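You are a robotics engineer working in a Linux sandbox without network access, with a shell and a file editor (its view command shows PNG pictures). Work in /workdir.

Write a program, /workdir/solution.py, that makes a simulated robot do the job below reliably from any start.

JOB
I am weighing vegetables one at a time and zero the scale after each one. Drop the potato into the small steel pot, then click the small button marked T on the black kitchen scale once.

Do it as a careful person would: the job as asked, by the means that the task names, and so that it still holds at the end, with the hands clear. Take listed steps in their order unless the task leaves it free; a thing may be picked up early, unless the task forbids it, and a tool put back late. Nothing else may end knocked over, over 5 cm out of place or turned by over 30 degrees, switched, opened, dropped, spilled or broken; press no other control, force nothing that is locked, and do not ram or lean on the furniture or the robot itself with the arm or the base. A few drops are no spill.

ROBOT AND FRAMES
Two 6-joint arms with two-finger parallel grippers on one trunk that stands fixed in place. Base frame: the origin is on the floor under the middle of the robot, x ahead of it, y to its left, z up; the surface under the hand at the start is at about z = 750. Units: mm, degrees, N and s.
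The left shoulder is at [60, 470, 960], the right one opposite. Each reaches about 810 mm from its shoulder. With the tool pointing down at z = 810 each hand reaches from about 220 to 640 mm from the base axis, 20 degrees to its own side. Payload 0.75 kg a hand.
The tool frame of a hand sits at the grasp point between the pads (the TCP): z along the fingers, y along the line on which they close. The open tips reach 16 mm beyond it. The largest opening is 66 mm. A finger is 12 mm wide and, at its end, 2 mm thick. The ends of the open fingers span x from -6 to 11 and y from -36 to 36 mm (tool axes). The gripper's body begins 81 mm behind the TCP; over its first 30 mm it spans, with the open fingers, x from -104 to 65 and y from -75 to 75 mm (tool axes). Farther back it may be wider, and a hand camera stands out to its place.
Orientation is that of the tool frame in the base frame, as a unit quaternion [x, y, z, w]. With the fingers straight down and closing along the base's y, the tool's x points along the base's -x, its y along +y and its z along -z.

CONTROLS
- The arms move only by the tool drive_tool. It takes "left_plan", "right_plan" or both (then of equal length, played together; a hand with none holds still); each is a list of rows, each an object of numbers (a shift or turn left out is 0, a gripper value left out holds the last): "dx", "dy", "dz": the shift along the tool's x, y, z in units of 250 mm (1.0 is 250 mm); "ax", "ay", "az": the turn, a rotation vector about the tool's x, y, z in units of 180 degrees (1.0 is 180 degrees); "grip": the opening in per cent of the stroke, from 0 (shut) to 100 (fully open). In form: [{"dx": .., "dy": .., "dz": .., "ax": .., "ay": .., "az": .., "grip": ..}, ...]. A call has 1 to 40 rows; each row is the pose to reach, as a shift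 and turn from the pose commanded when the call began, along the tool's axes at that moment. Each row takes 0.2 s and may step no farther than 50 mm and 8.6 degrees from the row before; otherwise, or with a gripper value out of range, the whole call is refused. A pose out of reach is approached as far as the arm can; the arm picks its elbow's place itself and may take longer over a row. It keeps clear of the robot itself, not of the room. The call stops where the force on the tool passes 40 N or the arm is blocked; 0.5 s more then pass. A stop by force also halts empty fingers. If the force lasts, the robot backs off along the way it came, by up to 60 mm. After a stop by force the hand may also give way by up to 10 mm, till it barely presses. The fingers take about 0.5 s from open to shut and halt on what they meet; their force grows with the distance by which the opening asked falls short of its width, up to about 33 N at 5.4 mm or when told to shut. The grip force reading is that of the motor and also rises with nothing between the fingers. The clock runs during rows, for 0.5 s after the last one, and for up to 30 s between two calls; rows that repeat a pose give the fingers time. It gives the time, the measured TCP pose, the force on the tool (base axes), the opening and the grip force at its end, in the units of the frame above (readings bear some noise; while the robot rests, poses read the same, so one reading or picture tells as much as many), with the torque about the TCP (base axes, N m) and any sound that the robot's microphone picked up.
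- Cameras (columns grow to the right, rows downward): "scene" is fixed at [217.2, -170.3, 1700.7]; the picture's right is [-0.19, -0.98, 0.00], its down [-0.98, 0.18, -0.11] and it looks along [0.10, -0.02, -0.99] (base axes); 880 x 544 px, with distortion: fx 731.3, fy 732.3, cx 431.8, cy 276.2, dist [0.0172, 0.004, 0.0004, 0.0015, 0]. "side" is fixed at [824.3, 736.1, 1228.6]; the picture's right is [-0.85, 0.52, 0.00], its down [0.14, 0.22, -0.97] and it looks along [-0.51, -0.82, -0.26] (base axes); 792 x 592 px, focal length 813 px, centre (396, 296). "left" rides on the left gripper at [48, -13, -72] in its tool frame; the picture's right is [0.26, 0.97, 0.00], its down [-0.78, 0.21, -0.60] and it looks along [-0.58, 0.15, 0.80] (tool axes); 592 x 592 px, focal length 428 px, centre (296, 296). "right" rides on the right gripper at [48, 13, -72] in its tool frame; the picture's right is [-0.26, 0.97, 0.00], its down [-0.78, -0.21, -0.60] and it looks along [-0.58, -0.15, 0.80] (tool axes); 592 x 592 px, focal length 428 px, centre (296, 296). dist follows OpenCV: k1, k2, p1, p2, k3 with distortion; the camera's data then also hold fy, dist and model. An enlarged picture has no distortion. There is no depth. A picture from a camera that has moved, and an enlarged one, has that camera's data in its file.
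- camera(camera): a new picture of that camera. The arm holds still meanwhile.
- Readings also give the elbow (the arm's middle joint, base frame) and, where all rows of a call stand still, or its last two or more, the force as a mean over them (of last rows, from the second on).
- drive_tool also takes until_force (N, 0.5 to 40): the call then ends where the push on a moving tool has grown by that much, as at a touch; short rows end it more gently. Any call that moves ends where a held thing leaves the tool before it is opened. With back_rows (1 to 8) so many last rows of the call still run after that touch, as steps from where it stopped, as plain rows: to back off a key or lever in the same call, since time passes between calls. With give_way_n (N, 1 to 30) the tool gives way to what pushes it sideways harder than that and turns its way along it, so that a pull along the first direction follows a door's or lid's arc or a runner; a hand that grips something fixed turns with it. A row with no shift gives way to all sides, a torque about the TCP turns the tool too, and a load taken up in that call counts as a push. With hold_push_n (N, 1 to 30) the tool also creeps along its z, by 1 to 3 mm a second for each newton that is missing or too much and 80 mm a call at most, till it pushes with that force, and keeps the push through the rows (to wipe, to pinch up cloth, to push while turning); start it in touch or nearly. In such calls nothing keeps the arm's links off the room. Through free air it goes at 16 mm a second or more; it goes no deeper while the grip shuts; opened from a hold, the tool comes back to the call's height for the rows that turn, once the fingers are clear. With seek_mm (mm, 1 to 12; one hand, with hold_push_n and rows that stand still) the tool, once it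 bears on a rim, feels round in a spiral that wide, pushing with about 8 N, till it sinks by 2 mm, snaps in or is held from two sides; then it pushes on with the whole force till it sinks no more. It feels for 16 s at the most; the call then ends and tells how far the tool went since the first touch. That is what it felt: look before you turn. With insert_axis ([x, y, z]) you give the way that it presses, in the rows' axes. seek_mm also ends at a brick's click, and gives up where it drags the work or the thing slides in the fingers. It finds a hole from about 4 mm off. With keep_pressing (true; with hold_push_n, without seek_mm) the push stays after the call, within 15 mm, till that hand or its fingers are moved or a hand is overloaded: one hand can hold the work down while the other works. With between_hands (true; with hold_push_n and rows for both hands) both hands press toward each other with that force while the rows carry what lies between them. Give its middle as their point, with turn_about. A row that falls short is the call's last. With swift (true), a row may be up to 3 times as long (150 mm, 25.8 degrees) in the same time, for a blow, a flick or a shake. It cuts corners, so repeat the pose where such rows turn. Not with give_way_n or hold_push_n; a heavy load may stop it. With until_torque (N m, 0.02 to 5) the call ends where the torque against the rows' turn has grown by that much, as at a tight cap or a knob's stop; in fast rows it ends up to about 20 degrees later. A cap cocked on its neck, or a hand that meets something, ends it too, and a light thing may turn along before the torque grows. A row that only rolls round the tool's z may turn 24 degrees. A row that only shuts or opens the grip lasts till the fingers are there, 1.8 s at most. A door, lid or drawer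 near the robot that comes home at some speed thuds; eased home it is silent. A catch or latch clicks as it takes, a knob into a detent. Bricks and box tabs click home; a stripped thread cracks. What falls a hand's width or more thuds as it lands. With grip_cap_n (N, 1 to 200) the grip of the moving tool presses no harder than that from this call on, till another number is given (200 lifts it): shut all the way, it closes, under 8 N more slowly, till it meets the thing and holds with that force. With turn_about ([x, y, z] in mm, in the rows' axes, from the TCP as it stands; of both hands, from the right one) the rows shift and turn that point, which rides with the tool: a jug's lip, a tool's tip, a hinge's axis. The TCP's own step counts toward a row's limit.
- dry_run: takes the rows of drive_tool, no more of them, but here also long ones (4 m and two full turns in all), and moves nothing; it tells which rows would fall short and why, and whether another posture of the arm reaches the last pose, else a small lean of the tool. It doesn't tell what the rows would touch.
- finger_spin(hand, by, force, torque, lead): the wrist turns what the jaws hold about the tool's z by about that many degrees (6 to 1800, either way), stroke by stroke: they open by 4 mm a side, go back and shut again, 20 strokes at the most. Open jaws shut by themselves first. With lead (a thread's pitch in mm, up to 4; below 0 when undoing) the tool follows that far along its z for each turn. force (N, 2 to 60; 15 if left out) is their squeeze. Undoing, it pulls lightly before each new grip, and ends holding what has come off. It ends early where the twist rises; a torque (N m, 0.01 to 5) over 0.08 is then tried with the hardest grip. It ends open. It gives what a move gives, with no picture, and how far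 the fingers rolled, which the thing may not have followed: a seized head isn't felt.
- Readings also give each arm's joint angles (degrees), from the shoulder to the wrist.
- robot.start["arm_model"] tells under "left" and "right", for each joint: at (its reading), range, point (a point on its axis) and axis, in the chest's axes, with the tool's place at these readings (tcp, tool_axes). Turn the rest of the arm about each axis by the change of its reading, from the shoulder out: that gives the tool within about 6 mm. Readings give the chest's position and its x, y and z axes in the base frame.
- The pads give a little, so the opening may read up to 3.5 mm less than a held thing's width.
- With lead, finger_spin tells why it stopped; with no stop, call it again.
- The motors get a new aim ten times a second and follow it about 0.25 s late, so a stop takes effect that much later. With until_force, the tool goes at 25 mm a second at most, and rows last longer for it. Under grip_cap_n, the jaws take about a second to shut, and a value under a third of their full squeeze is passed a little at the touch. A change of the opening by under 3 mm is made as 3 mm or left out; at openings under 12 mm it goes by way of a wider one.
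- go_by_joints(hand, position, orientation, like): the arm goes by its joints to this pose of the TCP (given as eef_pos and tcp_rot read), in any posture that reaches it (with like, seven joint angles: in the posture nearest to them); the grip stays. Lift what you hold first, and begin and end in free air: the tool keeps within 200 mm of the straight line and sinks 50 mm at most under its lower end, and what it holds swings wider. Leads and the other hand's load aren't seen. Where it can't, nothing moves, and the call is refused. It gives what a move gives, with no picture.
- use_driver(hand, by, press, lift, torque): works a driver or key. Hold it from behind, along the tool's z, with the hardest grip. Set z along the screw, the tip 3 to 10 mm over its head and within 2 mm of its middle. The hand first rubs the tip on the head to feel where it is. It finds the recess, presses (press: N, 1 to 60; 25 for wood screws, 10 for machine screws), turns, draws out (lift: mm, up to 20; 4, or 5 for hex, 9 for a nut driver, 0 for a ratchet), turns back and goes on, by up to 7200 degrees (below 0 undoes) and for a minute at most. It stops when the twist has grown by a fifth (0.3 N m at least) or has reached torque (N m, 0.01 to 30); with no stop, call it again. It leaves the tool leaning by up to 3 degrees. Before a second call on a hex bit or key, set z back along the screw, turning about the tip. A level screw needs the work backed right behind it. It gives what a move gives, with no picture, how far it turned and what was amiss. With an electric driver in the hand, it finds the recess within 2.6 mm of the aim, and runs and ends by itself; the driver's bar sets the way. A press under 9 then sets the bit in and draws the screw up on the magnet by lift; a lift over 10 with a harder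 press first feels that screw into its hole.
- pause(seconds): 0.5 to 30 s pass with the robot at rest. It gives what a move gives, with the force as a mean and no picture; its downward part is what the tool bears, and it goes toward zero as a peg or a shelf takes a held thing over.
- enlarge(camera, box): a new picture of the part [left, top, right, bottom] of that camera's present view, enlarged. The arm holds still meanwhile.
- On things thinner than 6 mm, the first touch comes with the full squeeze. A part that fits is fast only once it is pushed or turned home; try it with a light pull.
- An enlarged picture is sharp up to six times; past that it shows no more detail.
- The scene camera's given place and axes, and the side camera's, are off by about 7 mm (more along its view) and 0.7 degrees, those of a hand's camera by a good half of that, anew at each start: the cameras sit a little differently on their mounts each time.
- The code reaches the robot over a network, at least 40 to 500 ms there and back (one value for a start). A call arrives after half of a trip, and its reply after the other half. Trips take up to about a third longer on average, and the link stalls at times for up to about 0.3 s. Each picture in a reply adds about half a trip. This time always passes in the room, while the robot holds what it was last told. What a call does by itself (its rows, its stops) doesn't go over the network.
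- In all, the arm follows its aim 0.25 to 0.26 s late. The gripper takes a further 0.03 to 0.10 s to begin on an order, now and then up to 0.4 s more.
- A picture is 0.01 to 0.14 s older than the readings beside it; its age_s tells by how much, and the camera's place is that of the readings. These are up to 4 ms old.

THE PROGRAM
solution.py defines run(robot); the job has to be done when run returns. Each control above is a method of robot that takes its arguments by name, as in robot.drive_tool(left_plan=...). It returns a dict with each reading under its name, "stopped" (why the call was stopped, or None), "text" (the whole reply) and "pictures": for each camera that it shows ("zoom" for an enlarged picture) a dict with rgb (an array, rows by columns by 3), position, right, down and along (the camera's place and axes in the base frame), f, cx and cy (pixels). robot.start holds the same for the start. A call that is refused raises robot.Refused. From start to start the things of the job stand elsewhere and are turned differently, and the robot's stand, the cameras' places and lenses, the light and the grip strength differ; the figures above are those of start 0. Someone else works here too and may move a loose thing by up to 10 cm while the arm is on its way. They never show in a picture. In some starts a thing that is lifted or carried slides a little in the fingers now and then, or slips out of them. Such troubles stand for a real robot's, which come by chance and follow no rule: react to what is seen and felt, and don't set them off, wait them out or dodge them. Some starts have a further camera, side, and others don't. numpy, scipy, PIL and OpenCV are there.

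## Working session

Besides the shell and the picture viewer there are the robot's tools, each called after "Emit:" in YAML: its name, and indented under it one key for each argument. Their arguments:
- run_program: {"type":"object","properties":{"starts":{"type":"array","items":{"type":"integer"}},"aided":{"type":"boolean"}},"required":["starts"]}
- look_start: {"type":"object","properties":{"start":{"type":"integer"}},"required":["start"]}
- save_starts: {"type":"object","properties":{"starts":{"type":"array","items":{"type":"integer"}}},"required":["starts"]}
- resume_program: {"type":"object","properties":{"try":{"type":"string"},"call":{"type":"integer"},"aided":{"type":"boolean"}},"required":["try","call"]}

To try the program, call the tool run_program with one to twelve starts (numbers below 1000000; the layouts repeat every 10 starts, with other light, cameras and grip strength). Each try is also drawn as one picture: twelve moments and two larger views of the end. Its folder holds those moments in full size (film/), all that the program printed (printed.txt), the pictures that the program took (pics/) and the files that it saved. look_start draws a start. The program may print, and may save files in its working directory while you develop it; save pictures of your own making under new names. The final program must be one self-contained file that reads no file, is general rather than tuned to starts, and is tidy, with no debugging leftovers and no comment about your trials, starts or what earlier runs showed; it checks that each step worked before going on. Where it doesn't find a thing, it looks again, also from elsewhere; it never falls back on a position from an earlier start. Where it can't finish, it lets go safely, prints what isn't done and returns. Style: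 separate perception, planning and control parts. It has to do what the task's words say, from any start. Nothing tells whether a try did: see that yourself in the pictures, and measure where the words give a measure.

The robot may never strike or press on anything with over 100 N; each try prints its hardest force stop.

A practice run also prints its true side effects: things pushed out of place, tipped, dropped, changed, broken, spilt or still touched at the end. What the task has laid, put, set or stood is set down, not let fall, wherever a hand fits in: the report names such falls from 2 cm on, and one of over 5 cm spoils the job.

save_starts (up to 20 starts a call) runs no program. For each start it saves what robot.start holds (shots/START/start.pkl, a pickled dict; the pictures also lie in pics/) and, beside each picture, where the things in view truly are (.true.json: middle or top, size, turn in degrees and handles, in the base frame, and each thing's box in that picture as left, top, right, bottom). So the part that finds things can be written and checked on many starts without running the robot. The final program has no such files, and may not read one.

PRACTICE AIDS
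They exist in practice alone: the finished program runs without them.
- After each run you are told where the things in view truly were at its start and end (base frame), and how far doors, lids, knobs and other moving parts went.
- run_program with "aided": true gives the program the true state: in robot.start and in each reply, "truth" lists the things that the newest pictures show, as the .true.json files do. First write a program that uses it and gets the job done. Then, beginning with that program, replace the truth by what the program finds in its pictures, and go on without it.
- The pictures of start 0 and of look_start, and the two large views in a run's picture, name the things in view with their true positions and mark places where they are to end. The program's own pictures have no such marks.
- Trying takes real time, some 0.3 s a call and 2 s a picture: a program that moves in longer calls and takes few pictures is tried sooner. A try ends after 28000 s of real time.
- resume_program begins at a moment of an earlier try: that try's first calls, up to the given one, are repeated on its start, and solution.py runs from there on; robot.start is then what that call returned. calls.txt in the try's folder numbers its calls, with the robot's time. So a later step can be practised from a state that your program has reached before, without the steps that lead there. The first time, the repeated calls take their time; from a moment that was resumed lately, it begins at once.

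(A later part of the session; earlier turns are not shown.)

View /workdir/runs/006_start20/film.png

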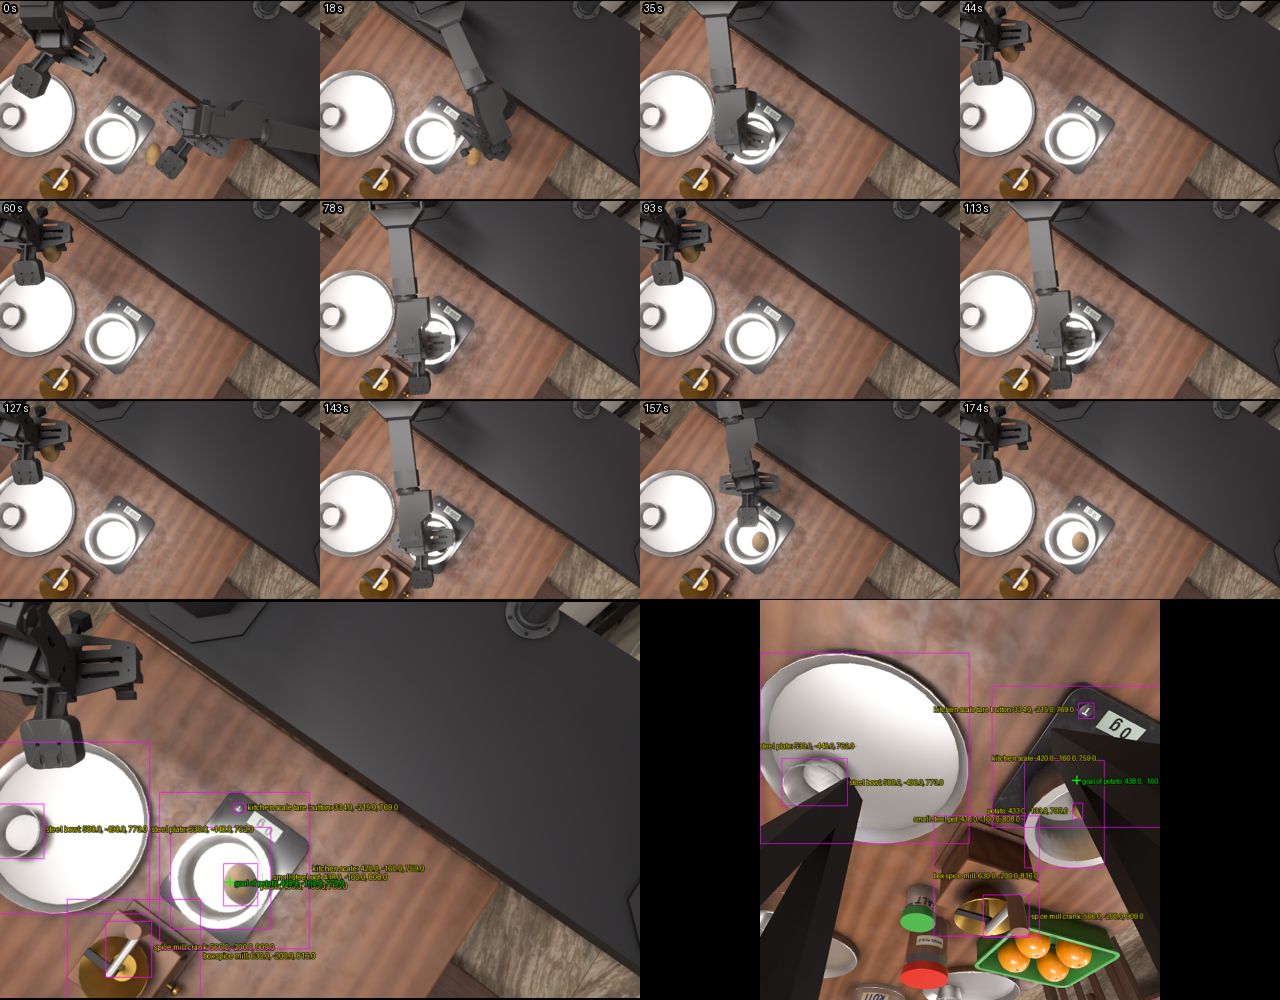

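```bash
cd /workdir; ls; ls dev runs; cat dev/build.sh; cat dev/p1_perception.py
```

```text
dev
pics
runs
shots
solution.py
start0
dev:
base.py
build.sh
col.py
ev_hand.py
ev_plan.py
ev_scene.py
fing.py
fing2.py
fit0.py
fr.py
fr2.py
fr3.py
geo.py
kin.py
logs.py
m_a.png
m_b.png
m_left.png
m_right.png
mont.py
p1_perception.py
p2_planning.py
p3_control.py
p4_job.py
pcol.py
prog.py
pshape.py
pshape2.py
pshape3.py
rec.py
showlog.py
v.png

runs:
002_start0
003_start0
003_start2
003_start4
003_start5
004_start0
004_start9
005_start0
005_start2
005_start9
006_start20
006_start21
006_start25
#!/bin/bash
cd /workdir
cat dev/p1_perception.py dev/p2_planning.py dev/p3_control.py dev/p4_job.py > dev/prog.py
cp dev/prog.py solution.py
[ "$1" = dev ] && cat dev/rec.py >> solution.py
python -c "import sys; sys.path.insert(0,'/workdir'); sys.dont_write_bytecode=True; import solution" && wc -l solution.py
"""Drop the potato into the steel pot, then click the kitchen scale's T button once.

The file has five parts: models, perception, planning, control and the job.
Lengths are in mm, angles in degrees and places in the base frame unless said otherwise.
"""
import copy
import itertools
from dataclasses import dataclass

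import cv2
import numpy as np
from scipy.optimize import least_squares
from scipy.spatial import cKDTree
from scipy.spatial.transform import Rotation

# ======================================================================================
# Models: the shapes of the things and of the hand
# ======================================================================================

TABLE_Z = 750.0
WORK_CENTRE, WORK_SPAN = np.array([450.0, -50.0]), 400.0
STAND_FRONT_X, STAND_TOP_Z = 185.0, 836.0

POTATO_HALF, POTATO_HEIGHT = np.array([36.0, 23.0, 23.0]), 44.0
POT_RIM_RADIUS, POT_MOUTH_RADIUS = 77.3, 63.8
POT_HEIGHT = 80.0
MILL_RADIUS, MILL_BOWL_Z, MILL_TOP_Z = 95.0, TABLE_Z + 125.0, TABLE_Z + 190.0
TRAY_TOP_Z = TABLE_Z + 75.0

# The scale's frame lies in the middle of its top; x points from the display to the far end.
SCALE_HALF, SCALE_CORNER, SCALE_HEIGHT = np.array([110.0, 85.0]), 20.0, 18.0
DISPLAY_CENTRE, DISPLAY_HALF = np.array([-86.0, 0.0, 0.0]), np.array([12.0, 30.0])
BUTTON_TOP, BUTTON_RADIUS = np.array([-86.0, -55.0, 3.0]), 9.0
SCALE_TOP_Z = TABLE_Z + SCALE_HEIGHT
POT_RIM_Z = SCALE_TOP_Z + POT_HEIGHT

# The hand, in its tool frame.
FULL_OPENING = 66.0
TIP_X, TIP_Z, TIP_HALF_WIDTH, TIP_THICKNESS = 3.8, 16.0, 4.7, 3.2
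FINGER_SPREAD, FINGER_FLARE = 0.36, 0.43
WRIST_BACK = 200.0
CAMERA_PLACE = {"left": np.array([48.0, -13.0, -72.0]), "right": np.array([48.0, 13.0, -72.0])}
HAND_BOXES = (((-24, -75, -102), (26, 75, -72)),      # rail
              ((-120, -27, -145), (-30, 27, -93)),    # housing
              ((30, -25, -90), (65, 25, -66)),        # camera
              ((-35, -35, -235), (35, 35, -102)))     # wrist

UP = np.array([0.0, 0.0, 1.0])
FINGERS_DOWN = np.diag([-1.0, 1.0, -1.0])


@dataclass
class Pose:
    position: np.ndarray
    rotation: np.ndarray

    @property
    def yaw(self):
        return np.degrees(np.arctan2(self.rotation[1, 0], self.rotation[0, 0]))

    def place(self, points):
        """Points of this frame, given in the base frame."""
        return np.asarray(points) @ self.rotation.T + self.position

    def local(self, points):
        """Points of the base frame, given in this frame."""
        return (np.asarray(points) - self.position) @ self.rotation

    def shifted(self, shift):
        return Pose(self.position + shift, self.rotation)

    def backed(self, distance):
        """The tool pose drawn back along the fingers."""
        return self.shifted(-distance * self.rotation[:, 2])


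def turn(rotation_vector):
    return Rotation.from_rotvec(rotation_vector, degrees=True).as_matrix()


def turn_between(first, second):
    """The rotation vector, in base axes, that takes one orientation to another."""
    return Rotation.from_matrix(second @ first.T).as_rotvec(degrees=True)


def unit(vectors):
    return vectors / np.linalg.norm(vectors, axis=-1, keepdims=True)


def gap(first, second):
    """The level distance between two places."""
    return float(np.linalg.norm(np.asarray(first)[:2] - np.asarray(second)[:2]))


def lattice(*axes):
    return np.stack(np.meshgrid(*axes, indexing="ij"), axis=-1)


def circle(centre, radius, count):
    angles = np.linspace(0, 2 * np.pi, count, endpoint=False)
    return centre + radius * np.stack([np.cos(angles), np.sin(angles), np.zeros(count)], axis=1)


def circle_outline(centre, radius, count, steel_side=0):
    """An outline is an array of rows: a point, the edge's level normal there, and the side
    on which bright steel lies (1 along the normal, -1 against it, 0 neither)."""
    return np.c_[circle(centre, radius, count), circle(0, 1, count), np.full(count, steel_side)]


def box_outline(centre, half, corner, step):
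    rows = []
    for side in (-1, 1):
        rows += [[side * half[0], y, 0, side, 0, 0, 0]
                 for y in np.arange(corner - half[1], half[1] - corner + 0.1, step)]
        rows += [[x, side * half[1], 0, 0, side, 0, 0]
                 for x in np.arange(corner - half[0], half[0] - corner + 0.1, step)]
    return np.array(rows, float) + np.r_[centre, np.zeros(4)]


def finger_points(side, opening, heights):
    """Points round one finger at the given heights over its tip, in the tool frame."""
    points = []
    for height in heights:
        half_width = TIP_HALF_WIDTH + FINGER_SPREAD * min(height, 62.0)
        outer = TIP_THICKNESS + FINGER_FLARE * min(height, 56.0)
        inner = 0.1 * min(height, 56.0)
        points += [[TIP_X + across * half_width, side * (opening / 2 + depth), TIP_Z - height]
                   for across in (-1, 0, 1) for depth in (inner, outer)]
    return np.array(points)


def hand_points(hand, opening, from_height=0):
    """Points on the fingers, on the hand's body and along its camera's sight of the tips."""
    points = [finger_points(side, opening, np.arange(from_height, 90, 9.0)) for side in (-1, 1)]
    for low, high in HAND_BOXES:
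        across = [np.linspace(low[k], high[k], (high[k] - low[k]) // 18 + 2) for k in (0, 1)]
        points.append(lattice(*across, (low[2], high[2])).reshape(-1, 3))
    points.append(np.linspace(CAMERA_PLACE[hand], [TIP_X, 0, TIP_Z], 9)[:-2])
    return np.vstack(points)


def pot_hull(rim):
    return np.vstack([circle(rim, POT_RIM_RADIUS + 2, 24), circle(rim - POT_HEIGHT * UP, POT_MOUTH_RADIUS + 2, 24)])


HELD_POTATO = np.vstack([circle((TIP_X, 0, 0), POTATO_HALF[0] + 4, 16), [TIP_X, 0, POTATO_HALF[0] + 4]])
LIP_OUTLINE = circle_outline(0, POT_RIM_RADIUS, 96, steel_side=-1)
RIM_OUTLINE = np.vstack([LIP_OUTLINE, circle_outline(0, POT_MOUTH_RADIUS, 32, steel_side=1)])
CASE_OUTLINE = box_outline((0, 0, -1), SCALE_HALF, SCALE_CORNER, 6.5)
DISPLAY_OUTLINE = box_outline(DISPLAY_CENTRE, DISPLAY_HALF, 3.0, 3.0)
BUTTON_OUTLINE = circle_outline(BUTTON_TOP - UP, BUTTON_RADIUS, 16)
SCALE_OUTLINE = np.vstack([CASE_OUTLINE, DISPLAY_OUTLINE, BUTTON_OUTLINE])


# ======================================================================================
# Perception: from pictures to the places of things
# ======================================================================================

class View:
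    """A picture with its camera's geometry, its colour measures and its unblocked part."""

    def __init__(self, picture):
        self.position = np.array(picture["position"], float)
        self.axes = np.array([picture["right"], picture["down"], picture["along"]], float)
        self.focal = np.array([picture["f"], picture.get("fy", picture["f"])], float)
        self.centre = np.array([picture["cx"], picture["cy"]], float) - 0.5
        self.distortion = np.array(picture.get("dist", np.zeros(5)), float)

        smooth = cv2.GaussianBlur(np.asarray(picture["rgb"], np.float32), (0, 0), 1.0)
        red, green, blue = cv2.split(np.log(smooth + 8))
        self.grey = smooth.mean(axis=2)
        self.redness = red - green
        yellow = green - blue - 0.85 * self.redness
        wood = (self.redness > 0.1) & (self.grey > 60) & (np.abs(yellow) < 0.16)
        self.yellowness = yellow - (np.percentile(yellow[wood], 30) if wood.mean() > 0.03 else -0.03)
        soft = np.log(smooth + 25)
        self.shade = np.dstack([soft.mean(axis=2), 2 * (soft[..., 0] - soft[..., 2])])
        self.steeliness = self.shade[..., 0] - 0.5 * self.shade[..., 1]
        self.clear = np.zeros(self.grey.shape, np.float32)
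        self.clear[3:-3, 3:-3] = 1

    def project(self, points):
        """Pixels of points; those behind the camera land far outside the picture."""
        seen = (np.asarray(points) - self.position) @ self.axes.T
        depth = np.maximum(seen[..., 2], 1e-3)
        x, y = np.clip(seen[..., 0] / depth, -20, 20), np.clip(seen[..., 1] / depth, -20, 20)
        k1, k2, p1, p2, k3 = self.distortion
        r2 = np.minimum(x * x + y * y, 1.0)
        radial = 1 + r2 * (k1 + r2 * (k2 + r2 * k3))
        bent = np.stack([x * radial + 2 * p1 * x * y + p2 * (r2 + 2 * x * x),
                         y * radial + 2 * p2 * x * y + p1 * (r2 + 2 * y * y)], axis=-1)
        return self.centre + self.focal * bent

    def rays(self, pixels):
        normalised = (np.asarray(pixels, float).reshape(-1, 1, 2) - self.centre) / self.focal
        straight = cv2.undistortPoints(normalised, np.eye(3), self.distortion).reshape(-1, 2)
        return unit(np.c_[straight, np.ones(len(straight))] @ self.axes)

    def on_level(self, pixels, z):
        """Where the rays of pixels meet the height z; rays that miss it end far away."""
        rays = self.rays(pixels)
        return self.position + rays * (z - self.position[2]) / np.minimum(rays[:, 2:], -1e-3)

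    def pixels_per_mm(self, point):
        return self.focal[0] / np.linalg.norm(point - self.position)

    def sample(self, image, points):
        return sample_pixels(image, self.project(points))

    def sees(self, points):
        return self.sample(self.clear, points) > 0.99

    def moved(self, shift):
        view = copy.copy(self)
        view.position = self.position + shift
        return view

    def without(self, mask):
        view = copy.copy(self)
        view.clear = self.clear * (cv2.dilate(mask.astype(np.uint8), np.ones((7, 7))) == 0)
        return view

    def without_hull(self, points):
        """This view with the silhouette of a convex body blocked out."""
        ahead = points[(points - self.position) @ self.axes[2] > 1.0]
        mask = np.zeros(self.grey.shape, np.uint8)
        if len(ahead) >= 3:
            cv2.fillConvexPoly(mask, cv2.convexHull(self.project(ahead).astype(np.int32)), 1)
        return self.without(mask)


def sample_pixels(image, pixels):
    grid = pixels.reshape(-1, pixels.shape[-2], 2).astype(np.float32)
    values = cv2.remap(image, grid, None, cv2.INTER_LINEAR, borderMode=cv2.BORDER_REPLICATE)
    return values.reshape(pixels.shape[:-1] + image.shape[2:])


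def edge_normals(view, points, tangents):
    """The pixels of points on an edge, and the edge's normals in the picture."""
    pixels = view.project(points)
    along = unit(view.project(points + 0.2 * tangents) - pixels + 1e-9)
    return pixels, np.stack([-along[:, 1], along[:, 0]], axis=1)


def blobs(mask, least_area):
    """The connected parts of a mask, each as a mask."""
    count, labels, stats, _ = cv2.connectedComponentsWithStats(mask.astype(np.uint8))
    return [labels == k for k in range(1, count) if stats[k, cv2.CC_STAT_AREA] >= least_area]


def blob_border(blob):
    borders, _ = cv2.findContours(blob.astype(np.uint8), cv2.RETR_EXTERNAL, cv2.CHAIN_APPROX_NONE)
    return max(borders, key=len)[:, 0].astype(float)


def opened(mask, size):
    return cv2.morphologyEx(mask.astype(np.uint8), cv2.MORPH_OPEN, np.ones((size, size))) > 0


def in_work_area(point):
    return np.abs(point[:2] - WORK_CENTRE).max() < WORK_SPAN and point[0] > STAND_FRONT_X - 30


# ---- the hand's own camera -----------------------------------------------------------

def fingertip_silhouette():
    """Points and tangents along the edges of the open fingers, as a hand's camera sees them."""
    near, far, half = TIP_X + TIP_HALF_WIDTH, TIP_X - TIP_HALF_WIDTH, FULL_OPENING / 2
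    outer_corner = np.array([near, half + TIP_THICKNESS, TIP_Z])
    inner_corner = np.array([far, half, TIP_Z])
    edges = ((outer_corner + 22 * np.array([0.2, FINGER_FLARE, -1]), outer_corner, 12),
             (np.array([near, half, TIP_Z]), inner_corner, 6),
             (inner_corner, inner_corner + 30 * np.array([-FINGER_SPREAD, 0.1, -1]), 14))
    points, tangents = [], []
    for side, (start, end, count) in itertools.product((-1, 1), edges):
        mirror = np.array([1, side, 1])
        points += list(np.linspace(start, end, count + 2)[1:-1] * mirror)
        tangents += [side * unit(end - start) * mirror] * count
    return np.array(points), np.array(tangents)


def find_camera_shift(view, tool):
    """How far a hand's camera sits off its given place (tool axes), told by the open fingers.

    Also gives the share of the fingers' edges that bear this out.
    """
    points, tangents = fingertip_silhouette()
    points, tangents = tool.place(points), tangents @ tool.rotation.T
    light = np.log(view.grey + 30)
    _, normals = edge_normals(view, points, tangents)

    def pixels_for(shift):
        return view.project(points - (shift @ tool.rotation.T)[..., None, :])

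    shifts = lattice(*[np.arange(-11.0, 11.1)] * 3).reshape(-1, 3)
    pixels = pixels_for(shifts)
    contrast = sample_pixels(light, pixels + 4 * normals) - sample_pixels(light, pixels - 4 * normals)
    shift = shifts[np.clip(contrast, -0.4, 0.4).mean(axis=1).argmax()]

    for reach in (8, 5, 3):
        steps = np.arange(-reach, reach + 0.1, 0.25)
        probes = pixels_for(shift)[:, None] + steps[:, None] * normals[:, None]
        profile = sample_pixels(light, probes)
        rise = profile[:, 4:] - profile[:, :-4]
        edges = probes[np.arange(len(points)), rise.argmax(axis=1) + 2]
        marked = rise.max(axis=1) > 0.05

        def misses(trial):
            return np.r_[((pixels_for(trial) - edges) * normals).sum(axis=1) * marked, trial / 6]

        fit = least_squares(misses, shift, loss="soft_l1")
        shift = fit.x
    return shift, float(np.mean(marked & (np.abs(fit.fun[:-3]) < 1.2)))


def without_fingers(view, tool, opening):
    for side in (-1, 1):
        view = view.without_hull(tool.place(finger_points(side, opening, (-1, 56, 62, 75))))
    return view


# ---- flat outlines: the pot's rim and the scale's top --------------------------------

def match_outline(view, outline, centre, span, yaws, cell, count):
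    """Likely level poses of an outline within span of centre, by the directions of edges."""
    half = int(np.linalg.norm(outline[:, :2], axis=1).max() / cell) + 3
    reach = int(span / cell)
    axis = cell * np.arange(-reach - half, reach + half + 1)
    plane = centre + lattice(axis, axis, [0.0])[:, :, 0]
< truncated lines 391-394 >
..._3d(cv2.GaussianBlur(image, (0, 0), 1.0)), axis=(0, 1))
    energy = (dx * dx + dy * dy).sum(axis=2, keepdims=True) + 0.025 ** 2
    if signed:
        field = np.dstack([dx, dy]) / np.sqrt(energy)
    else:
        field = np.dstack([(dx * dx - dy * dy).sum(axis=2), 2 * (dx * dy).sum(axis=2)]) / energy
    field = (field * seen[..., None]).astype(np.float32)

    scores = []
    for yaw in yaws:
        rotation = turn(yaw * UP)
        cells = np.round(outline[:, :3] @ rotation.T / cell)[:, :2].astype(int) + half
        nx, ny, _ = (outline[:, 3:6] @ rotation.T).T
        expected = np.c_[nx, ny] * outline[:, 6:] if signed else np.c_[nx * nx - ny * ny, 2 * nx * ny]
        stamp = np.zeros((2 * half + 1, 2 * half + 1, 3), np.float32)
        np.add.at(stamp, tuple(cells.T), np.c_[expected, np.ones(len(nx))])
        agreement = cv2.matchTemplate(field, stamp[..., :2].copy(), cv2.TM_CCORR)
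        visible = cv2.matchTemplate(seen, stamp[..., 2].copy(), cv2.TM_CCORR)
        scores.append(agreement / (visible + 0.25 * len(outline)))
    scores = np.array(scores)

    poses, blank = [], int(9 / cell)
    for _ in range(count):
        k, i, j = np.unravel_index(scores.argmax(), scores.shape)
        if scores[k, i, j] < 0.15:
            break
        poses.append(Pose(centre + cell * np.array([i - reach, j - reach, 0.0]), turn(yaws[k] * UP)))
        alike = np.abs((np.asarray(yaws) - yaws[k] + 180) % 360 - 180) < 20
        scores[alike, max(i - blank, 0):i + blank + 1, max(j - blank, 0):j + blank + 1] = 0
    return poses


def trace_edges(view, outline, pose, reach):
    """For each point of an outline, the best edge within reach pixels across it.

    Gives the edges' pixels, the normals, their distances (infinite where there is no
    edge) and which points are in view.
    """
    points = pose.place(outline[:, :3])
    pixels, normals = edge_normals(view, points, np.cross(UP, outline[:, 3:6]) @ pose.rotation.T)
    along = normals[:, None, ::-1] * [1, -1]
    steps = np.arange(-reach - 0.5, reach + 0.6, 0.5)
    probes = pixels[:, None] + steps[:, None] * normals[:, None]

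    def slope(direction):
        signed = outline[:, 6].any()
        image = view.steeliness if signed else view.shade
        rise = (sample_pixels(image, probes + direction) - sample_pixels(image, probes - direction)) / 2
        return rise * outline[:, 6:] if signed else np.linalg.norm(rise, axis=-1)

    across, sideways = np.maximum(slope(normals[:, None]), 0), np.abs(slope(along))
    inner = across[:, 1:-1]
    peaks = (inner >= across[:, :-2]) & (inner >= across[:, 2:]) & (inner > 0.012)
    peaks &= inner > 2 * sideways[:, 1:-1]
    merit = peaks * np.sqrt(inner) * np.exp(-(steps[1:-1] / reach) ** 2)
    best = merit.argmax(axis=1) + 1
    in_view = view.sees(points)
    distances = np.where(peaks.any(axis=1) & in_view, np.abs(steps[best]), np.inf)
    return probes[np.arange(len(points)), best], normals, distances, in_view


def fit_outline(view, outline, guess, height_doubt):
    """The pose near a level guess that lays an outline on the picture's edges."""
    doubt = np.array([40.0, 40.0, height_doubt, 1.0, 1.0, 15.0])
    scale = view.pixels_per_mm(guess.position)

    def pose_for(change):
        return Pose(guess.position + change[:3], turn(change[3:]) @ guess.rotation)

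    change = np.zeros(6)
    for reach in (5.0, 3.5, 2.0, 1.5):
        reach = max(reach * scale, 2.5)
        edges, normals, distances, _ = trace_edges(view, outline, pose_for(change), reach)
        found = np.isfinite(distances)

        def misses(trial):
            pixels = view.project(pose_for(trial).place(outline[found, :3]))
            off = ((pixels - edges[found]) * normals[found]).sum(axis=1) / max(reach / 4, 1.0)
            return np.r_[np.sign(off) * np.sqrt(np.log1p(off ** 2)), 2 * trial / doubt]

        change = least_squares(misses, change, max_nfev=12).x
    return pose_for(change)


def support(view, outline, pose):
    """The share of an outline's visible points that lie on edges, and the share in view."""
    reach = max(1.2 * view.pixels_per_mm(pose.position), 1.5)
    _, _, distances, in_view = trace_edges(view, outline, pose, reach)
    return np.isfinite(distances).sum() / max(in_view.sum(), 1), in_view.mean()


# ---- the pot -------------------------------------------------------------------------

def find_pot(view, near, span, least_seen=0.22):
    """The middle of the pot's rim within span of near, or None."""
    view = view.without(potato_colour(view))
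    cell = 2.0 if span > 200 else 1.5
    flange = circle(0, (POT_RIM_RADIUS + POT_MOUTH_RADIUS) / 2, 48)
    best, best_merit = None, 0.0
    for guess in match_outline(view, RIM_OUTLINE, near, span, [0.0], cell, 4):
        pose = fit_outline(view, RIM_OUTLINE, guess, 5.0)
        share, seen = support(view, LIP_OUTLINE, pose)
        ring = pose.place(flange)
        if seen < least_seen or share < 0.5 or not view.sees(ring).any():
            continue
        ring = ring[view.sees(ring)]
        steel = (view.sample(view.redness, ring) < 0.14) & (view.sample(view.grey, ring) > 90)
        merit = share * seen / (seen + 0.25)
        if steel.mean() > 0.6 and merit > best_merit and in_work_area(pose.position):
            best, best_merit = pose.position, merit
    return best


# ---- the scale, its button and its display -------------------------------------------

def find_scale_case(view):
    """The pose of a grey or black case of the scale's size, or None."""
    top = lattice(np.linspace(-100, 100, 15), np.linspace(-75, 75, 12), [0.0]).reshape(-1, 3)
    around = CASE_OUTLINE[:, :3] + 14 * CASE_OUTLINE[:, 3:6]
    centre = np.r_[WORK_CENTRE, SCALE_TOP_Z]
    for guess in match_outline(view, CASE_OUTLINE, centre, WORK_SPAN, np.arange(0, 180, 4.0), 2.5, 8):
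        pose = fit_outline(view, CASE_OUTLINE, guess, 2.0)
        share, seen = support(view, CASE_OUTLINE, pose)
        inside = view.sample(view.redness, pose.place(top))
        outside = view.sample(view.redness, pose.place(around))
        grey = np.mean(np.abs(inside - 0.02) < 0.09) > 0.75 and np.median(outside - np.median(inside)) > 0.08
        if share > 0.5 and seen > 0.45 and grey:
            ends = [Pose(pose.position, turn((pose.yaw + half_turn) * UP)) for half_turn in (0, 180)]
            controls = np.vstack([DISPLAY_OUTLINE, BUTTON_OUTLINE, BUTTON_OUTLINE])
            return max(ends, key=lambda end: np.prod(support(view, controls, end)) + 0.1 * end.rotation[0, 0])
    return None


def match_letter(view, scale):
    """The middle of the white T near the button's place on a scale, and how well it matches."""
    cell, reach = 0.25, 16
    letter_axis = np.arange(-6.0, 6.01, cell)
    x, y = np.meshgrid(letter_axis, letter_axis, indexing="ij")
    letter = ((np.abs(y) < 0.9) & (np.abs(x) < 4.5)) | ((np.abs(y) < 3.75) & (np.abs(x - 3.65) < 0.85))
    blur = 1.3 / view.pixels_per_mm(scale.place(BUTTON_TOP)) / cell
    letter = cv2.GaussianBlur(letter.astype(np.float32), (0, 0), blur)

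    axis = np.arange(-6.0 - reach * cell, 6.01 + reach * cell, cell)
    patch = view.sample(view.grey, scale.place(BUTTON_TOP + lattice(axis, axis, [0.0])[:, :, 0]))
    scores = cv2.matchTemplate(patch, letter, cv2.TM_CCOEFF_NORMED)
    i, j = np.unravel_index(scores.argmax(), scores.shape)
    return scale.place(BUTTON_TOP + cell * np.array([i - reach, j - reach, 0.0])), float(scores[i, j])


def find_scale(view, near, span, yaw_span):
    """The scale's pose near a guess, pinned at its T button; None unless the button shows."""
    button_outline = SCALE_OUTLINE - np.r_[BUTTON_TOP[:2], np.zeros(5)]
    outline = button_outline[np.linalg.norm(button_outline[:, :2], axis=1) < 150]
    centre = near.place(BUTTON_TOP * [1, 1, 0])
    yaws = near.yaw + np.arange(-yaw_span, yaw_span + 0.1, 3.0)
    best, best_merit = None, 0.0
    for guess in match_outline(view, outline, centre, span, yaws, 1.5, 3):
        pose = fit_outline(view, outline, guess, 5.0)
        scale = Pose(pose.place(-BUTTON_TOP * [1, 1, 0]), pose.rotation)
        if not view.sees(scale.place(BUTTON_TOP)[None])[0]:
            continue
        letter, likeness = match_letter(view, scale)
        case, display, button = (support(view, part, scale)[0]
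                                 for part in (CASE_OUTLINE, DISPLAY_OUTLINE, BUTTON_OUTLINE))
        if likeness > 0.7 and max(case, display) > 0.35:
            scale = scale.shifted(letter - scale.place(BUTTON_TOP))
        elif not (button > 0.6 and case > 0.4 and max(case, display) > 0.6):
            continue
        merit = 2 * likeness + case + display + button
        if merit > best_merit:
            best, best_merit = Pose(scale.place(BUTTON_TOP), turn(scale.yaw * UP)), merit
    return None if best is None else Pose(best.place(-BUTTON_TOP), best.rotation)


def display_reads_zero(view, scale):
    """True for the short text of zero, False for the long one of a weight, None if unreadable."""
    columns = np.arange(-28.0, 28.1, 0.5)
    panel = scale.place(DISPLAY_CENTRE + lattice(np.arange(-9.0, 10.1, 0.5), columns, [0.0])[:, :, 0])
    grey = view.sample(view.grey, panel)
    paper = cv2.morphologyEx(grey, cv2.MORPH_CLOSE, np.ones((13, 13)))
    ink = (1 - grey / (paper + 1))[4:-4].mean(axis=0)
    legible = view.sees(panel).all(axis=0) & (paper.min(axis=0) > 45)

    def inks(bands):
        chosen = [(columns > low) & (columns < high) for low, high in bands]
        return [ink[band].mean() for band in chosen if legible[band].all()]

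    middle, ends = inks([(-13, -4), (3, 13)]), inks([(-24, -17), (17, 24)])
    if ends and max(ends) > 0.06:
        return False
    if ends and middle and min(middle) > 0.07 and max(ends) < 0.3 * min(middle):
        return True
    return None


# ---- the potato ----------------------------------------------------------------------

def potato_colour(view, level=0.13):
    """The pixels of a potato's dull yellow, apart from wood, greens, brass and oranges."""
    vivid = cv2.dilate(opened(view.yellowness > 0.6, 5).astype(np.uint8), np.ones((7, 7))) > 0
    return opened((view.yellowness > level) & (view.redness > -0.06) & (view.grey > 25) & ~vivid, 5)


def fit_potato(view, border, guess, height_doubt):
    """The level pose whose ellipsoid touches the rays of a border, and how far it misses."""
    rays = view.rays(border)

    def pose_for(values):
        return Pose(values[:3], turn(values[3] * UP))

    def misses(values):
        pose, half = pose_for(values), POTATO_HALF + values[[4, 5, 5]]
        eye, looks = pose.local(view.position) / half, unit(rays @ pose.rotation / half)
        off = (np.linalg.norm(np.cross(eye, looks), axis=1) - 1) * POTATO_HALF[1]
        doubts = [(values[2] - guess[2]) / height_doubt, values[4] / 1.2, values[5] / 3.0]
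        return np.r_[off * np.sqrt(30 / len(off)), doubts]

    limits = np.array([np.inf] * 4 + [8.0, 7.0])
    fits = [least_squares(misses, np.r_[guess, yaw, 0, 0], bounds=(-limits, limits), loss="soft_l1", max_nfev=20)
            for yaw in (0.0, 90.0)]
    fit = min(fits, key=lambda one: one.cost)
    miss = np.abs(fit.fun[:-3]).mean() * np.sqrt(len(rays) / 30)
    return pose_for(fit.x), miss + 0.4 * np.abs(fit.fun[-3:]).max()


def find_potato(view, rest_z, height_doubt=3.5, worst_miss=2.2):
    """The potato's pose (x along its length), or None. rest_z tells its height at a place."""
    best, best_miss = None, worst_miss
    unblocked = cv2.erode(view.clear, np.ones((5, 5)))
    for level in (0.13, 0.09, 0.19):
        for blob in blobs(potato_colour(view, level) & (view.clear > 0), 120):
            if not 0.16 < np.median(view.yellowness[blob]) < 0.42:
                continue
            border = blob_border(blob)
            middle = border.mean(axis=0)
            guess = view.on_level(middle, rest_z(view.on_level(middle, TABLE_Z + 40)[0]))[0]
            area = blob.sum() / view.pixels_per_mm(guess) ** 2 / (np.pi * POTATO_HALF[0] * POTATO_HALF[1])
            free = sample_pixels(unblocked, border) > 0.99
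            if not in_work_area(guess) or not 0.35 < area < 2.5 or free.mean() < 0.5:
                continue
            border = border[free]
            pose, miss = fit_potato(view, border[::len(border) // 80 + 1], guess, height_doubt)
            if miss < best_miss:
                best, best_miss = pose, miss
        if best_miss < 1.2:
            break
    return best


def shows_potato_in_pot(view, rim):
    """Whether a fair part of the pot's mouth has the potato's colour."""
    mouth = np.vstack([circle(rim, radius, int(radius)) for radius in np.arange(4, POT_MOUTH_RADIUS - 2, 4)])
    coloured = potato_colour(view, 0.16) & (view.redness > 0.05) & (view.clear > 0)
    return view.sample(coloured.astype(np.float32), mouth).mean() > 0.03


# ---- things to keep clear of ---------------------------------------------------------

def green_colour(view):
    return opened((view.redness < -0.2) & (view.yellowness > 0.4) & (view.clear > 0), 3)


def find_trays(view):
    """Level places covered by green things, such as the fruit tray, or None."""
    rows, columns = np.nonzero(green_colour(view)[::3, ::3])
    if len(rows) == 0:
        return None
    return view.on_level(3 * np.c_[columns, rows], (TABLE_Z + TRAY_TOP_Z) / 2)[:, :2]


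def find_mill(view):
    """The middle of the spice mill's brass bowl, or None."""
    brass = (view.yellowness > 0.5) & (view.redness > 0.03) & (view.clear > 0)
    near_green = cv2.dilate(green_colour(view).astype(np.uint8), np.ones((11, 11))) > 0
    bridged = cv2.morphologyEx(opened(brass, 3).astype(np.uint8), cv2.MORPH_CLOSE, np.ones((25, 25)))
    for blob in sorted(blobs(bridged, 300), key=lambda one: -one.sum()):
        border = blob_border(blob)
        if near_green[border[:, 1].astype(int), border[:, 0].astype(int)].mean() > 0.35:
            continue
        level = view.on_level(border, MILL_BOWL_Z)[:, :2]
        centre, radius = cv2.minEnclosingCircle(level.astype(np.float32))
        whole = sample_pixels(cv2.erode(view.clear, np.ones((5, 5))), border).mean() > 0.85
        if whole and 35 < radius < 85 and in_work_area(np.array(centre)):
            return np.array(centre)
    return None


def recognise(view, world, want_potato):
    """Add to a world the things that it lacks and a view shows."""
    pot = find_pot(view, np.r_[WORK_CENTRE, POT_RIM_Z], WORK_SPAN)
    if world.pot is None:
        world.pot = pot
    if world.scale is None:
        world.scale = find_scale_case(view if pot is None else view.without_hull(pot_hull(pot)))
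    if world.mill is None:
        world.mill = find_mill(view)
    if world.trays is None:
        world.trays = find_trays(view)
    if want_potato and world.potato is None and not world.potato_in_pot:
        world.potato_in_pot = pot is not None and shows_potato_in_pot(view, pot)
        world.potato = None if world.potato_in_pot else find_potato(view, world.resting_z)
```

```bash
cd /workdir; cat dev/p2_planning.py
```

```text
# ======================================================================================
# Planning: from the places of things to poses of a hand
# ======================================================================================

HOVER_Z, HIGH_Z = POT_RIM_Z + 72.0, 1010.0
GREATEST_STRETCH = 592.0
AMPLE_ROOM = 14.0


class Setback(Exception):
    """A step did not go as planned; the robot has to look anew."""


def box_distance(*excess):
    """Signed distance to a box, from how far points lie beyond each pair of its faces."""
    excess = np.stack(np.broadcast_arrays(*excess))
    return np.linalg.norm(np.maximum(excess, 0), axis=0) + np.minimum(excess.max(axis=0), 0)


@dataclass
class World:
    """What is known of the table; None stands for a thing not found."""
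    potato: Pose = None
    potato_in_pot: bool = False
    pot: np.ndarray = None
    scale: Pose = None
    mill: np.ndarray = None
    trays: np.ndarray = None

    def shift(self, shift):
        self.potato = self.potato and self.potato.shifted(shift)
        self.scale = self.scale and self.scale.shifted(shift)
        self.pot, self.mill, self.trays = (None if places is None else places + shift[:places.shape[-1]]
                                           for places in (self.pot, self.mill, self.trays))

    def resting_z(self, place):
        """The height of the potato's middle if it lay at a place."""
        on_scale = self.scale is not None and (np.abs(self.scale.local(place)[:2]) < SCALE_HALF).all()
        return (SCALE_TOP_Z if on_scale else TABLE_Z) + POTATO_HEIGHT / 2

    def room(self, points, into_pot=False):
        """How far points keep off the things, beyond the margin that each thing needs."""
        x, y, z = np.moveaxis(points, -1, 0)
        rooms = [box_distance(x - STAND_FRONT_X, z - STAND_TOP_Z) - 12]
        if self.pot is not None:
            radius, height = np.hypot(x - self.pot[0], y - self.pot[1]), z - self.pot[2]
            if into_pot:
                rooms += [box_distance(POT_MOUTH_RADIUS - radius, height) - 2]
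            else:
                rooms += [box_distance(radius - POT_MOUTH_RADIUS - 1, height) - 4,
                          box_distance(radius - POT_RIM_RADIUS, np.abs(height + 2) - 2) - 6]
        if self.scale is not None:
            along, across, height = np.moveaxis(self.scale.local(points), -1, 0)
            rooms += [box_distance(np.abs(along) - SCALE_HALF[0], np.abs(across) - SCALE_HALF[1], height) - 3]
        if self.mill is not None:
            radius = np.hypot(x - self.mill[0], y - self.mill[1])
            rooms += [box_distance(radius - MILL_RADIUS, z - MILL_TOP_Z) - 6]
        if self.trays is not None:
            distance, _ = cKDTree(self.trays).query(points[..., :2], distance_upper_bound=80)
            rooms += [box_distance(np.minimum(distance, 80) - 10, z - TRAY_TOP_Z) - 8]
        return np.min(rooms, axis=0)


class ArmModel:
    """One arm's kinematics, from the robot's own description of it."""

    def __init__(self, start, hand):
        model = {key: np.array(value, float) for key, value in start["arm_model"][hand].items()}
        chest = Pose(np.array(start["chest position"]), np.array(start["chest axes"]).T)
        self.hand = hand
        self.moving = model["range"][:, 1] > model["range"][:, 0]
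        self.at, self.limits = model["at"][self.moving], model["range"][self.moving]
        self.points = chest.place(model["point"][self.moving])
        self.axes = unit(model["axis"][self.moving] @ chest.rotation.T)
        tool_axes = Rotation.from_matrix(chest.rotation @ model["tool_axes"].T).as_matrix()
        self.tool = Pose(chest.place(model["tcp"]), tool_axes)
        self.shoulder = self.points[1]

    def forward(self, joints):
        """The tool's pose and the Jacobian."""
        rotation, shift, axes, points = np.eye(3), np.zeros(3), [], []
        for step, axis, point in zip(turn(self.axes * (joints - self.at)[:, None]), self.axes, self.points):
            axes.append(rotation @ axis)
            points.append(rotation @ point + shift)
            shift = shift + rotation @ (point - step @ point)
            rotation = rotation @ step
        pose = Pose(rotation @ self.tool.position + shift, rotation @ self.tool.rotation)
        return pose, np.hstack([np.radians(np.cross(axes, pose.position - points)), axes]).T

    def solve(self, pose, joints):
        """The joints near the given ones that bring the tool to a pose, or None."""
        for _ in range(40):
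            reached, jacobian = self.forward(joints)
            miss = np.r_[pose.position - reached.position, turn_between(reached.rotation, pose.rotation)]
            if np.abs(miss).max() < 0.01:
                return joints
            step = np.linalg.lstsq(jacobian, miss, rcond=None)[0]
            joints = joints + step * min(1.0, 15 / np.abs(step).max())
        return None

    def posture(self, pose):
        """The joints for a pose, with the elbow up, the wrist bent down and limits to spare; or None."""
        joints = self.at.copy()
        joints[0] += self.axes[0, 2] * (heading(pose.backed(WRIST_BACK).position - self.shoulder)
                                        - heading(self.tool.position - self.shoulder))
        joints[5] += self.axes[5, 2] * (pose.yaw - self.forward(joints)[0].yaw)
        joints = self.solve(pose, joints)
        if joints is None:
            return None
        joints = (joints + 180) % 360 - 180
        spare = np.minimum(joints - self.limits[:, 0], self.limits[:, 1] - joints).min() > 6
        return joints if spare and joints[4] > 22 and abs(joints[3]) < 90 else None

    def reaches(self, positions, rotations):
        wrists = positions - WRIST_BACK * rotations[..., 2]
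        return np.linalg.norm(wrists - self.shoulder, axis=-1) < GREATEST_STRETCH

    def line(self, joints, goal, shares):
        """Poses on the straight way to a goal; the tool turns as it would joint by joint."""
        start, goal_joints = self.forward(joints)[0], self.posture(goal)
        if goal_joints is None:
            raise Setback(f"the {self.hand} arm can't reach the next pose")
        for share in shares:
            between = joints + share * (goal_joints - joints)
            position = start.position + share * (goal.position - start.position)
            yield Pose(position, self.forward(between)[0].rotation), between


def heading(vector):
    return np.degrees(np.arctan2(vector[1], vector[0]))


def orientations(yaws, leans):
    """Tool orientations with the housing toward each yaw and the fingers leaning any way."""
    ways = circle(0, 1, 18)
    fingers = np.vstack([-UP] + [np.sin(lean) * ways - np.cos(lean) * UP for lean in np.radians(leans)])
    angles = np.radians(yaws)
    ahead = np.stack([np.cos(angles), np.sin(angles), 0 * angles], axis=1)
    y = unit(np.cross(ahead[:, None], fingers))
    z = np.broadcast_to(fingers, y.shape)
    return np.stack([np.cross(y, z), y, z], axis=-1).reshape(-1, 3, 3), np.repeat(yaws, len(fingers))


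def lean_of(rotations):
    return np.degrees(np.arccos(np.clip(-rotations[..., 2, 2], -1, 1)))


def hover_distance(positions, rotations):
    return np.maximum((HOVER_Z - positions[..., 2]) / -rotations[..., 2, 2], 0)


def hover_over(pose):
    """The pose drawn back along the fingers till it is above the pot."""
    return pose.backed(hover_distance(pose.position, pose.rotation))


def choose_pose(world, model, now, positions, rotations, costs, body, into_pot=False):
    """The cheapest pose that the arm reaches along the fingers with room for the hand.

    Gives the pose and its cost, or None and infinity.
    """
    turning = np.degrees(Rotation.from_matrix(rotations @ now.rotation.T).magnitude())
    costs = costs + 0.8 * np.minimum(turning / 14, 1) ** 2 + turning / 180
    ways_in = -hover_distance(positions, rotations)[:, None] * rotations[..., 2]
    in_reach = model.reaches(positions, rotations) & model.reaches(positions + ways_in, rotations)
    order = [k for k in np.argsort(costs) if in_reach[k] and np.isfinite(costs[k])]

    best, best_cost = None, np.inf
    for batch in np.array_split(np.array(order, int), len(order) // 60 + 1):
        if len(batch) == 0 or costs[batch[0]] >= best_cost:
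            break
        points = positions[batch, None] + body @ rotations[batch].transpose(0, 2, 1)
        room = np.min([world.room(points + share * ways_in[batch, None], into_pot).min(axis=1)
                       for share in (0, 0.12, 0.3, 0.55, 1)], axis=0)
        totals = np.where(room > 0, costs[batch] + 8 * np.maximum(1 - room / AMPLE_ROOM, 0) ** 2, np.inf)
        for total, k in sorted(zip(totals, batch)):
            pose = Pose(positions[k], rotations[k])
            if total < best_cost and all(model.posture(one) is not None for one in (pose, hover_over(pose))):
                best, best_cost = pose, total
    return best, best_cost


def plan_grasp(world, model, now):
    """Jaws across the potato's length and past its middle, with the tips just off the table."""
    skews = np.array([0, -10, 10, -20, 20])
    rotations, yaws = orientations(world.potato.yaw + np.r_[skews, skews + 180], np.arange(5, 46, 5))
    skew = (yaws - world.potato.yaw + 90) % 180 - 90
    roll = np.degrees(np.arcsin(np.abs(rotations[:, 2, 1])))

    tips = np.vstack([finger_points(side, FULL_OPENING, [0]) for side in (-1, 1)]) - [TIP_X, 0, 0]
    lowest_tip = (rotations[:, 2] @ tips.T).min(axis=1) + POTATO_HEIGHT / 2
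    ahead = np.maximum((5.0 - lowest_tip) / -rotations[:, 2, 2], 2.0)
    positions = world.potato.position - TIP_X * rotations[..., 0] - ahead[:, None] * rotations[..., 2]

    costs = (lean_of(rotations) / 20) ** 2 + (roll / 14) ** 2 + (skew / 14) ** 2 + ((ahead - 2) / 4) ** 2
    costs[ahead > 12] = np.inf
    return choose_pose(world, model, now, positions, rotations, costs, hand_points(model.hand, FULL_OPENING))


def plan_release(world, model, now, opening):
    """The held potato in the middle of the pot, as deep as the opened fingers fit."""
    rotations, _ = orientations(now.yaw + np.arange(0, 360, 15), np.arange(4, 25, 4))
    depths = np.repeat([28.0, 20.0, 12.0, 4.0], len(rotations))
    rotations = np.tile(rotations, (4, 1, 1))
    middle = np.array([TIP_X, 0, 0]) - 0.7 * depths[:, None] * UP
    positions = world.pot - 0.3 * depths[:, None] * UP - np.einsum("nij,nj->ni", rotations, middle)
    costs = (lean_of(rotations) / 10) ** 2 + (28 - depths) / 8
    body = np.vstack([hand_points(model.hand, opening), HELD_POTATO])
    return choose_pose(world, model, now, positions, rotations, costs, body, into_pot=True)


def plan_set_down(world, model, now, grasp, other_shoulder):
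    """The held potato back on the table as it lay, on a free spot near the other arm."""
    spots = lattice(np.arange(270.0, 451, 20), np.arange(-40.0, 131, 15), [grasp.position[2] + 1]).reshape(-1, 3)
    rotations = np.repeat(turn(np.arange(-90, 91, 15)[:, None] * UP) @ grasp.rotation, len(spots), axis=0)
    positions = np.tile(spots, (len(rotations) // len(spots), 1))
    cramped = np.maximum(75 - world.room(positions), 0)
    costs = np.linalg.norm(positions - other_shoulder, axis=1) / 25 + (cramped / 15) ** 2
    body = np.vstack([hand_points(model.hand, FULL_OPENING), HELD_POTATO[:-1]])
    return choose_pose(world, model, now, positions, rotations, costs, body)


def plan_press(world, model, now, clearance):
    """Shut fingers poised clearance over the T button, leaning away from the pot if it is near."""
    button = world.scale.place(BUTTON_TOP)
    toward_pot = heading(world.pot - button)
    rotations, yaws = orientations(toward_pot + np.arange(-90, 91, 15), np.arange(5, 51, 5))
    tips = np.vstack([finger_points(side, 0, [0]) for side in (-1, 1)])
    heights = rotations[:, 2] @ tips.T
    weights = np.exp(heights.min(axis=1, keepdims=True) - heights)
    touching = weights @ tips / weights.sum(axis=1, keepdims=True)
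    positions = button + clearance * UP - np.einsum("nij,nj->ni", rotations, touching)

    costs = (lean_of(rotations) / 18) ** 2 + ((yaws - toward_pot) / 45) ** 2
    body = hand_points(model.hand, 0, from_height=20)
    return choose_pose(world, model, now, positions, rotations, costs, np.vstack([body, body + clearance * UP]))


def raised(model, pose):
    """A pose lifted over everything on the table, and drawn in till the arm reaches it."""
    pose = pose.shifted(max(HIGH_Z - pose.position[2], 0) * UP)
    while not model.reaches(pose.position, pose.rotation):
        pose = pose.shifted(5 * unit((model.shoulder - pose.position) * [1, 1, 0]))
    return pose


def plan_route(world, model, joints, goal):
    """The stops on a free way between two poses that lie above the pot."""
    body = np.vstack([hand_points(model.hand, FULL_OPENING), HELD_POTATO])
    way = np.array([pose.place(body) for pose, _ in model.line(joints, goal, np.linspace(0, 1, 25))])
    room = world.room(way).min(axis=1)
    if room.min() >= min(AMPLE_ROOM, room[0], room[-1]) - 1:
        return [goal]
    return [raised(model, model.forward(joints)[0]), raised(model, goal), goal]


def lined_up(pose, goal):
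    """Whether a goal lies straight ahead along the fingers."""
    aside = np.linalg.norm(goal.local(pose.position)[:2])
    return aside < 11 and np.linalg.norm(turn_between(pose.rotation, goal.rotation)) < 9
```

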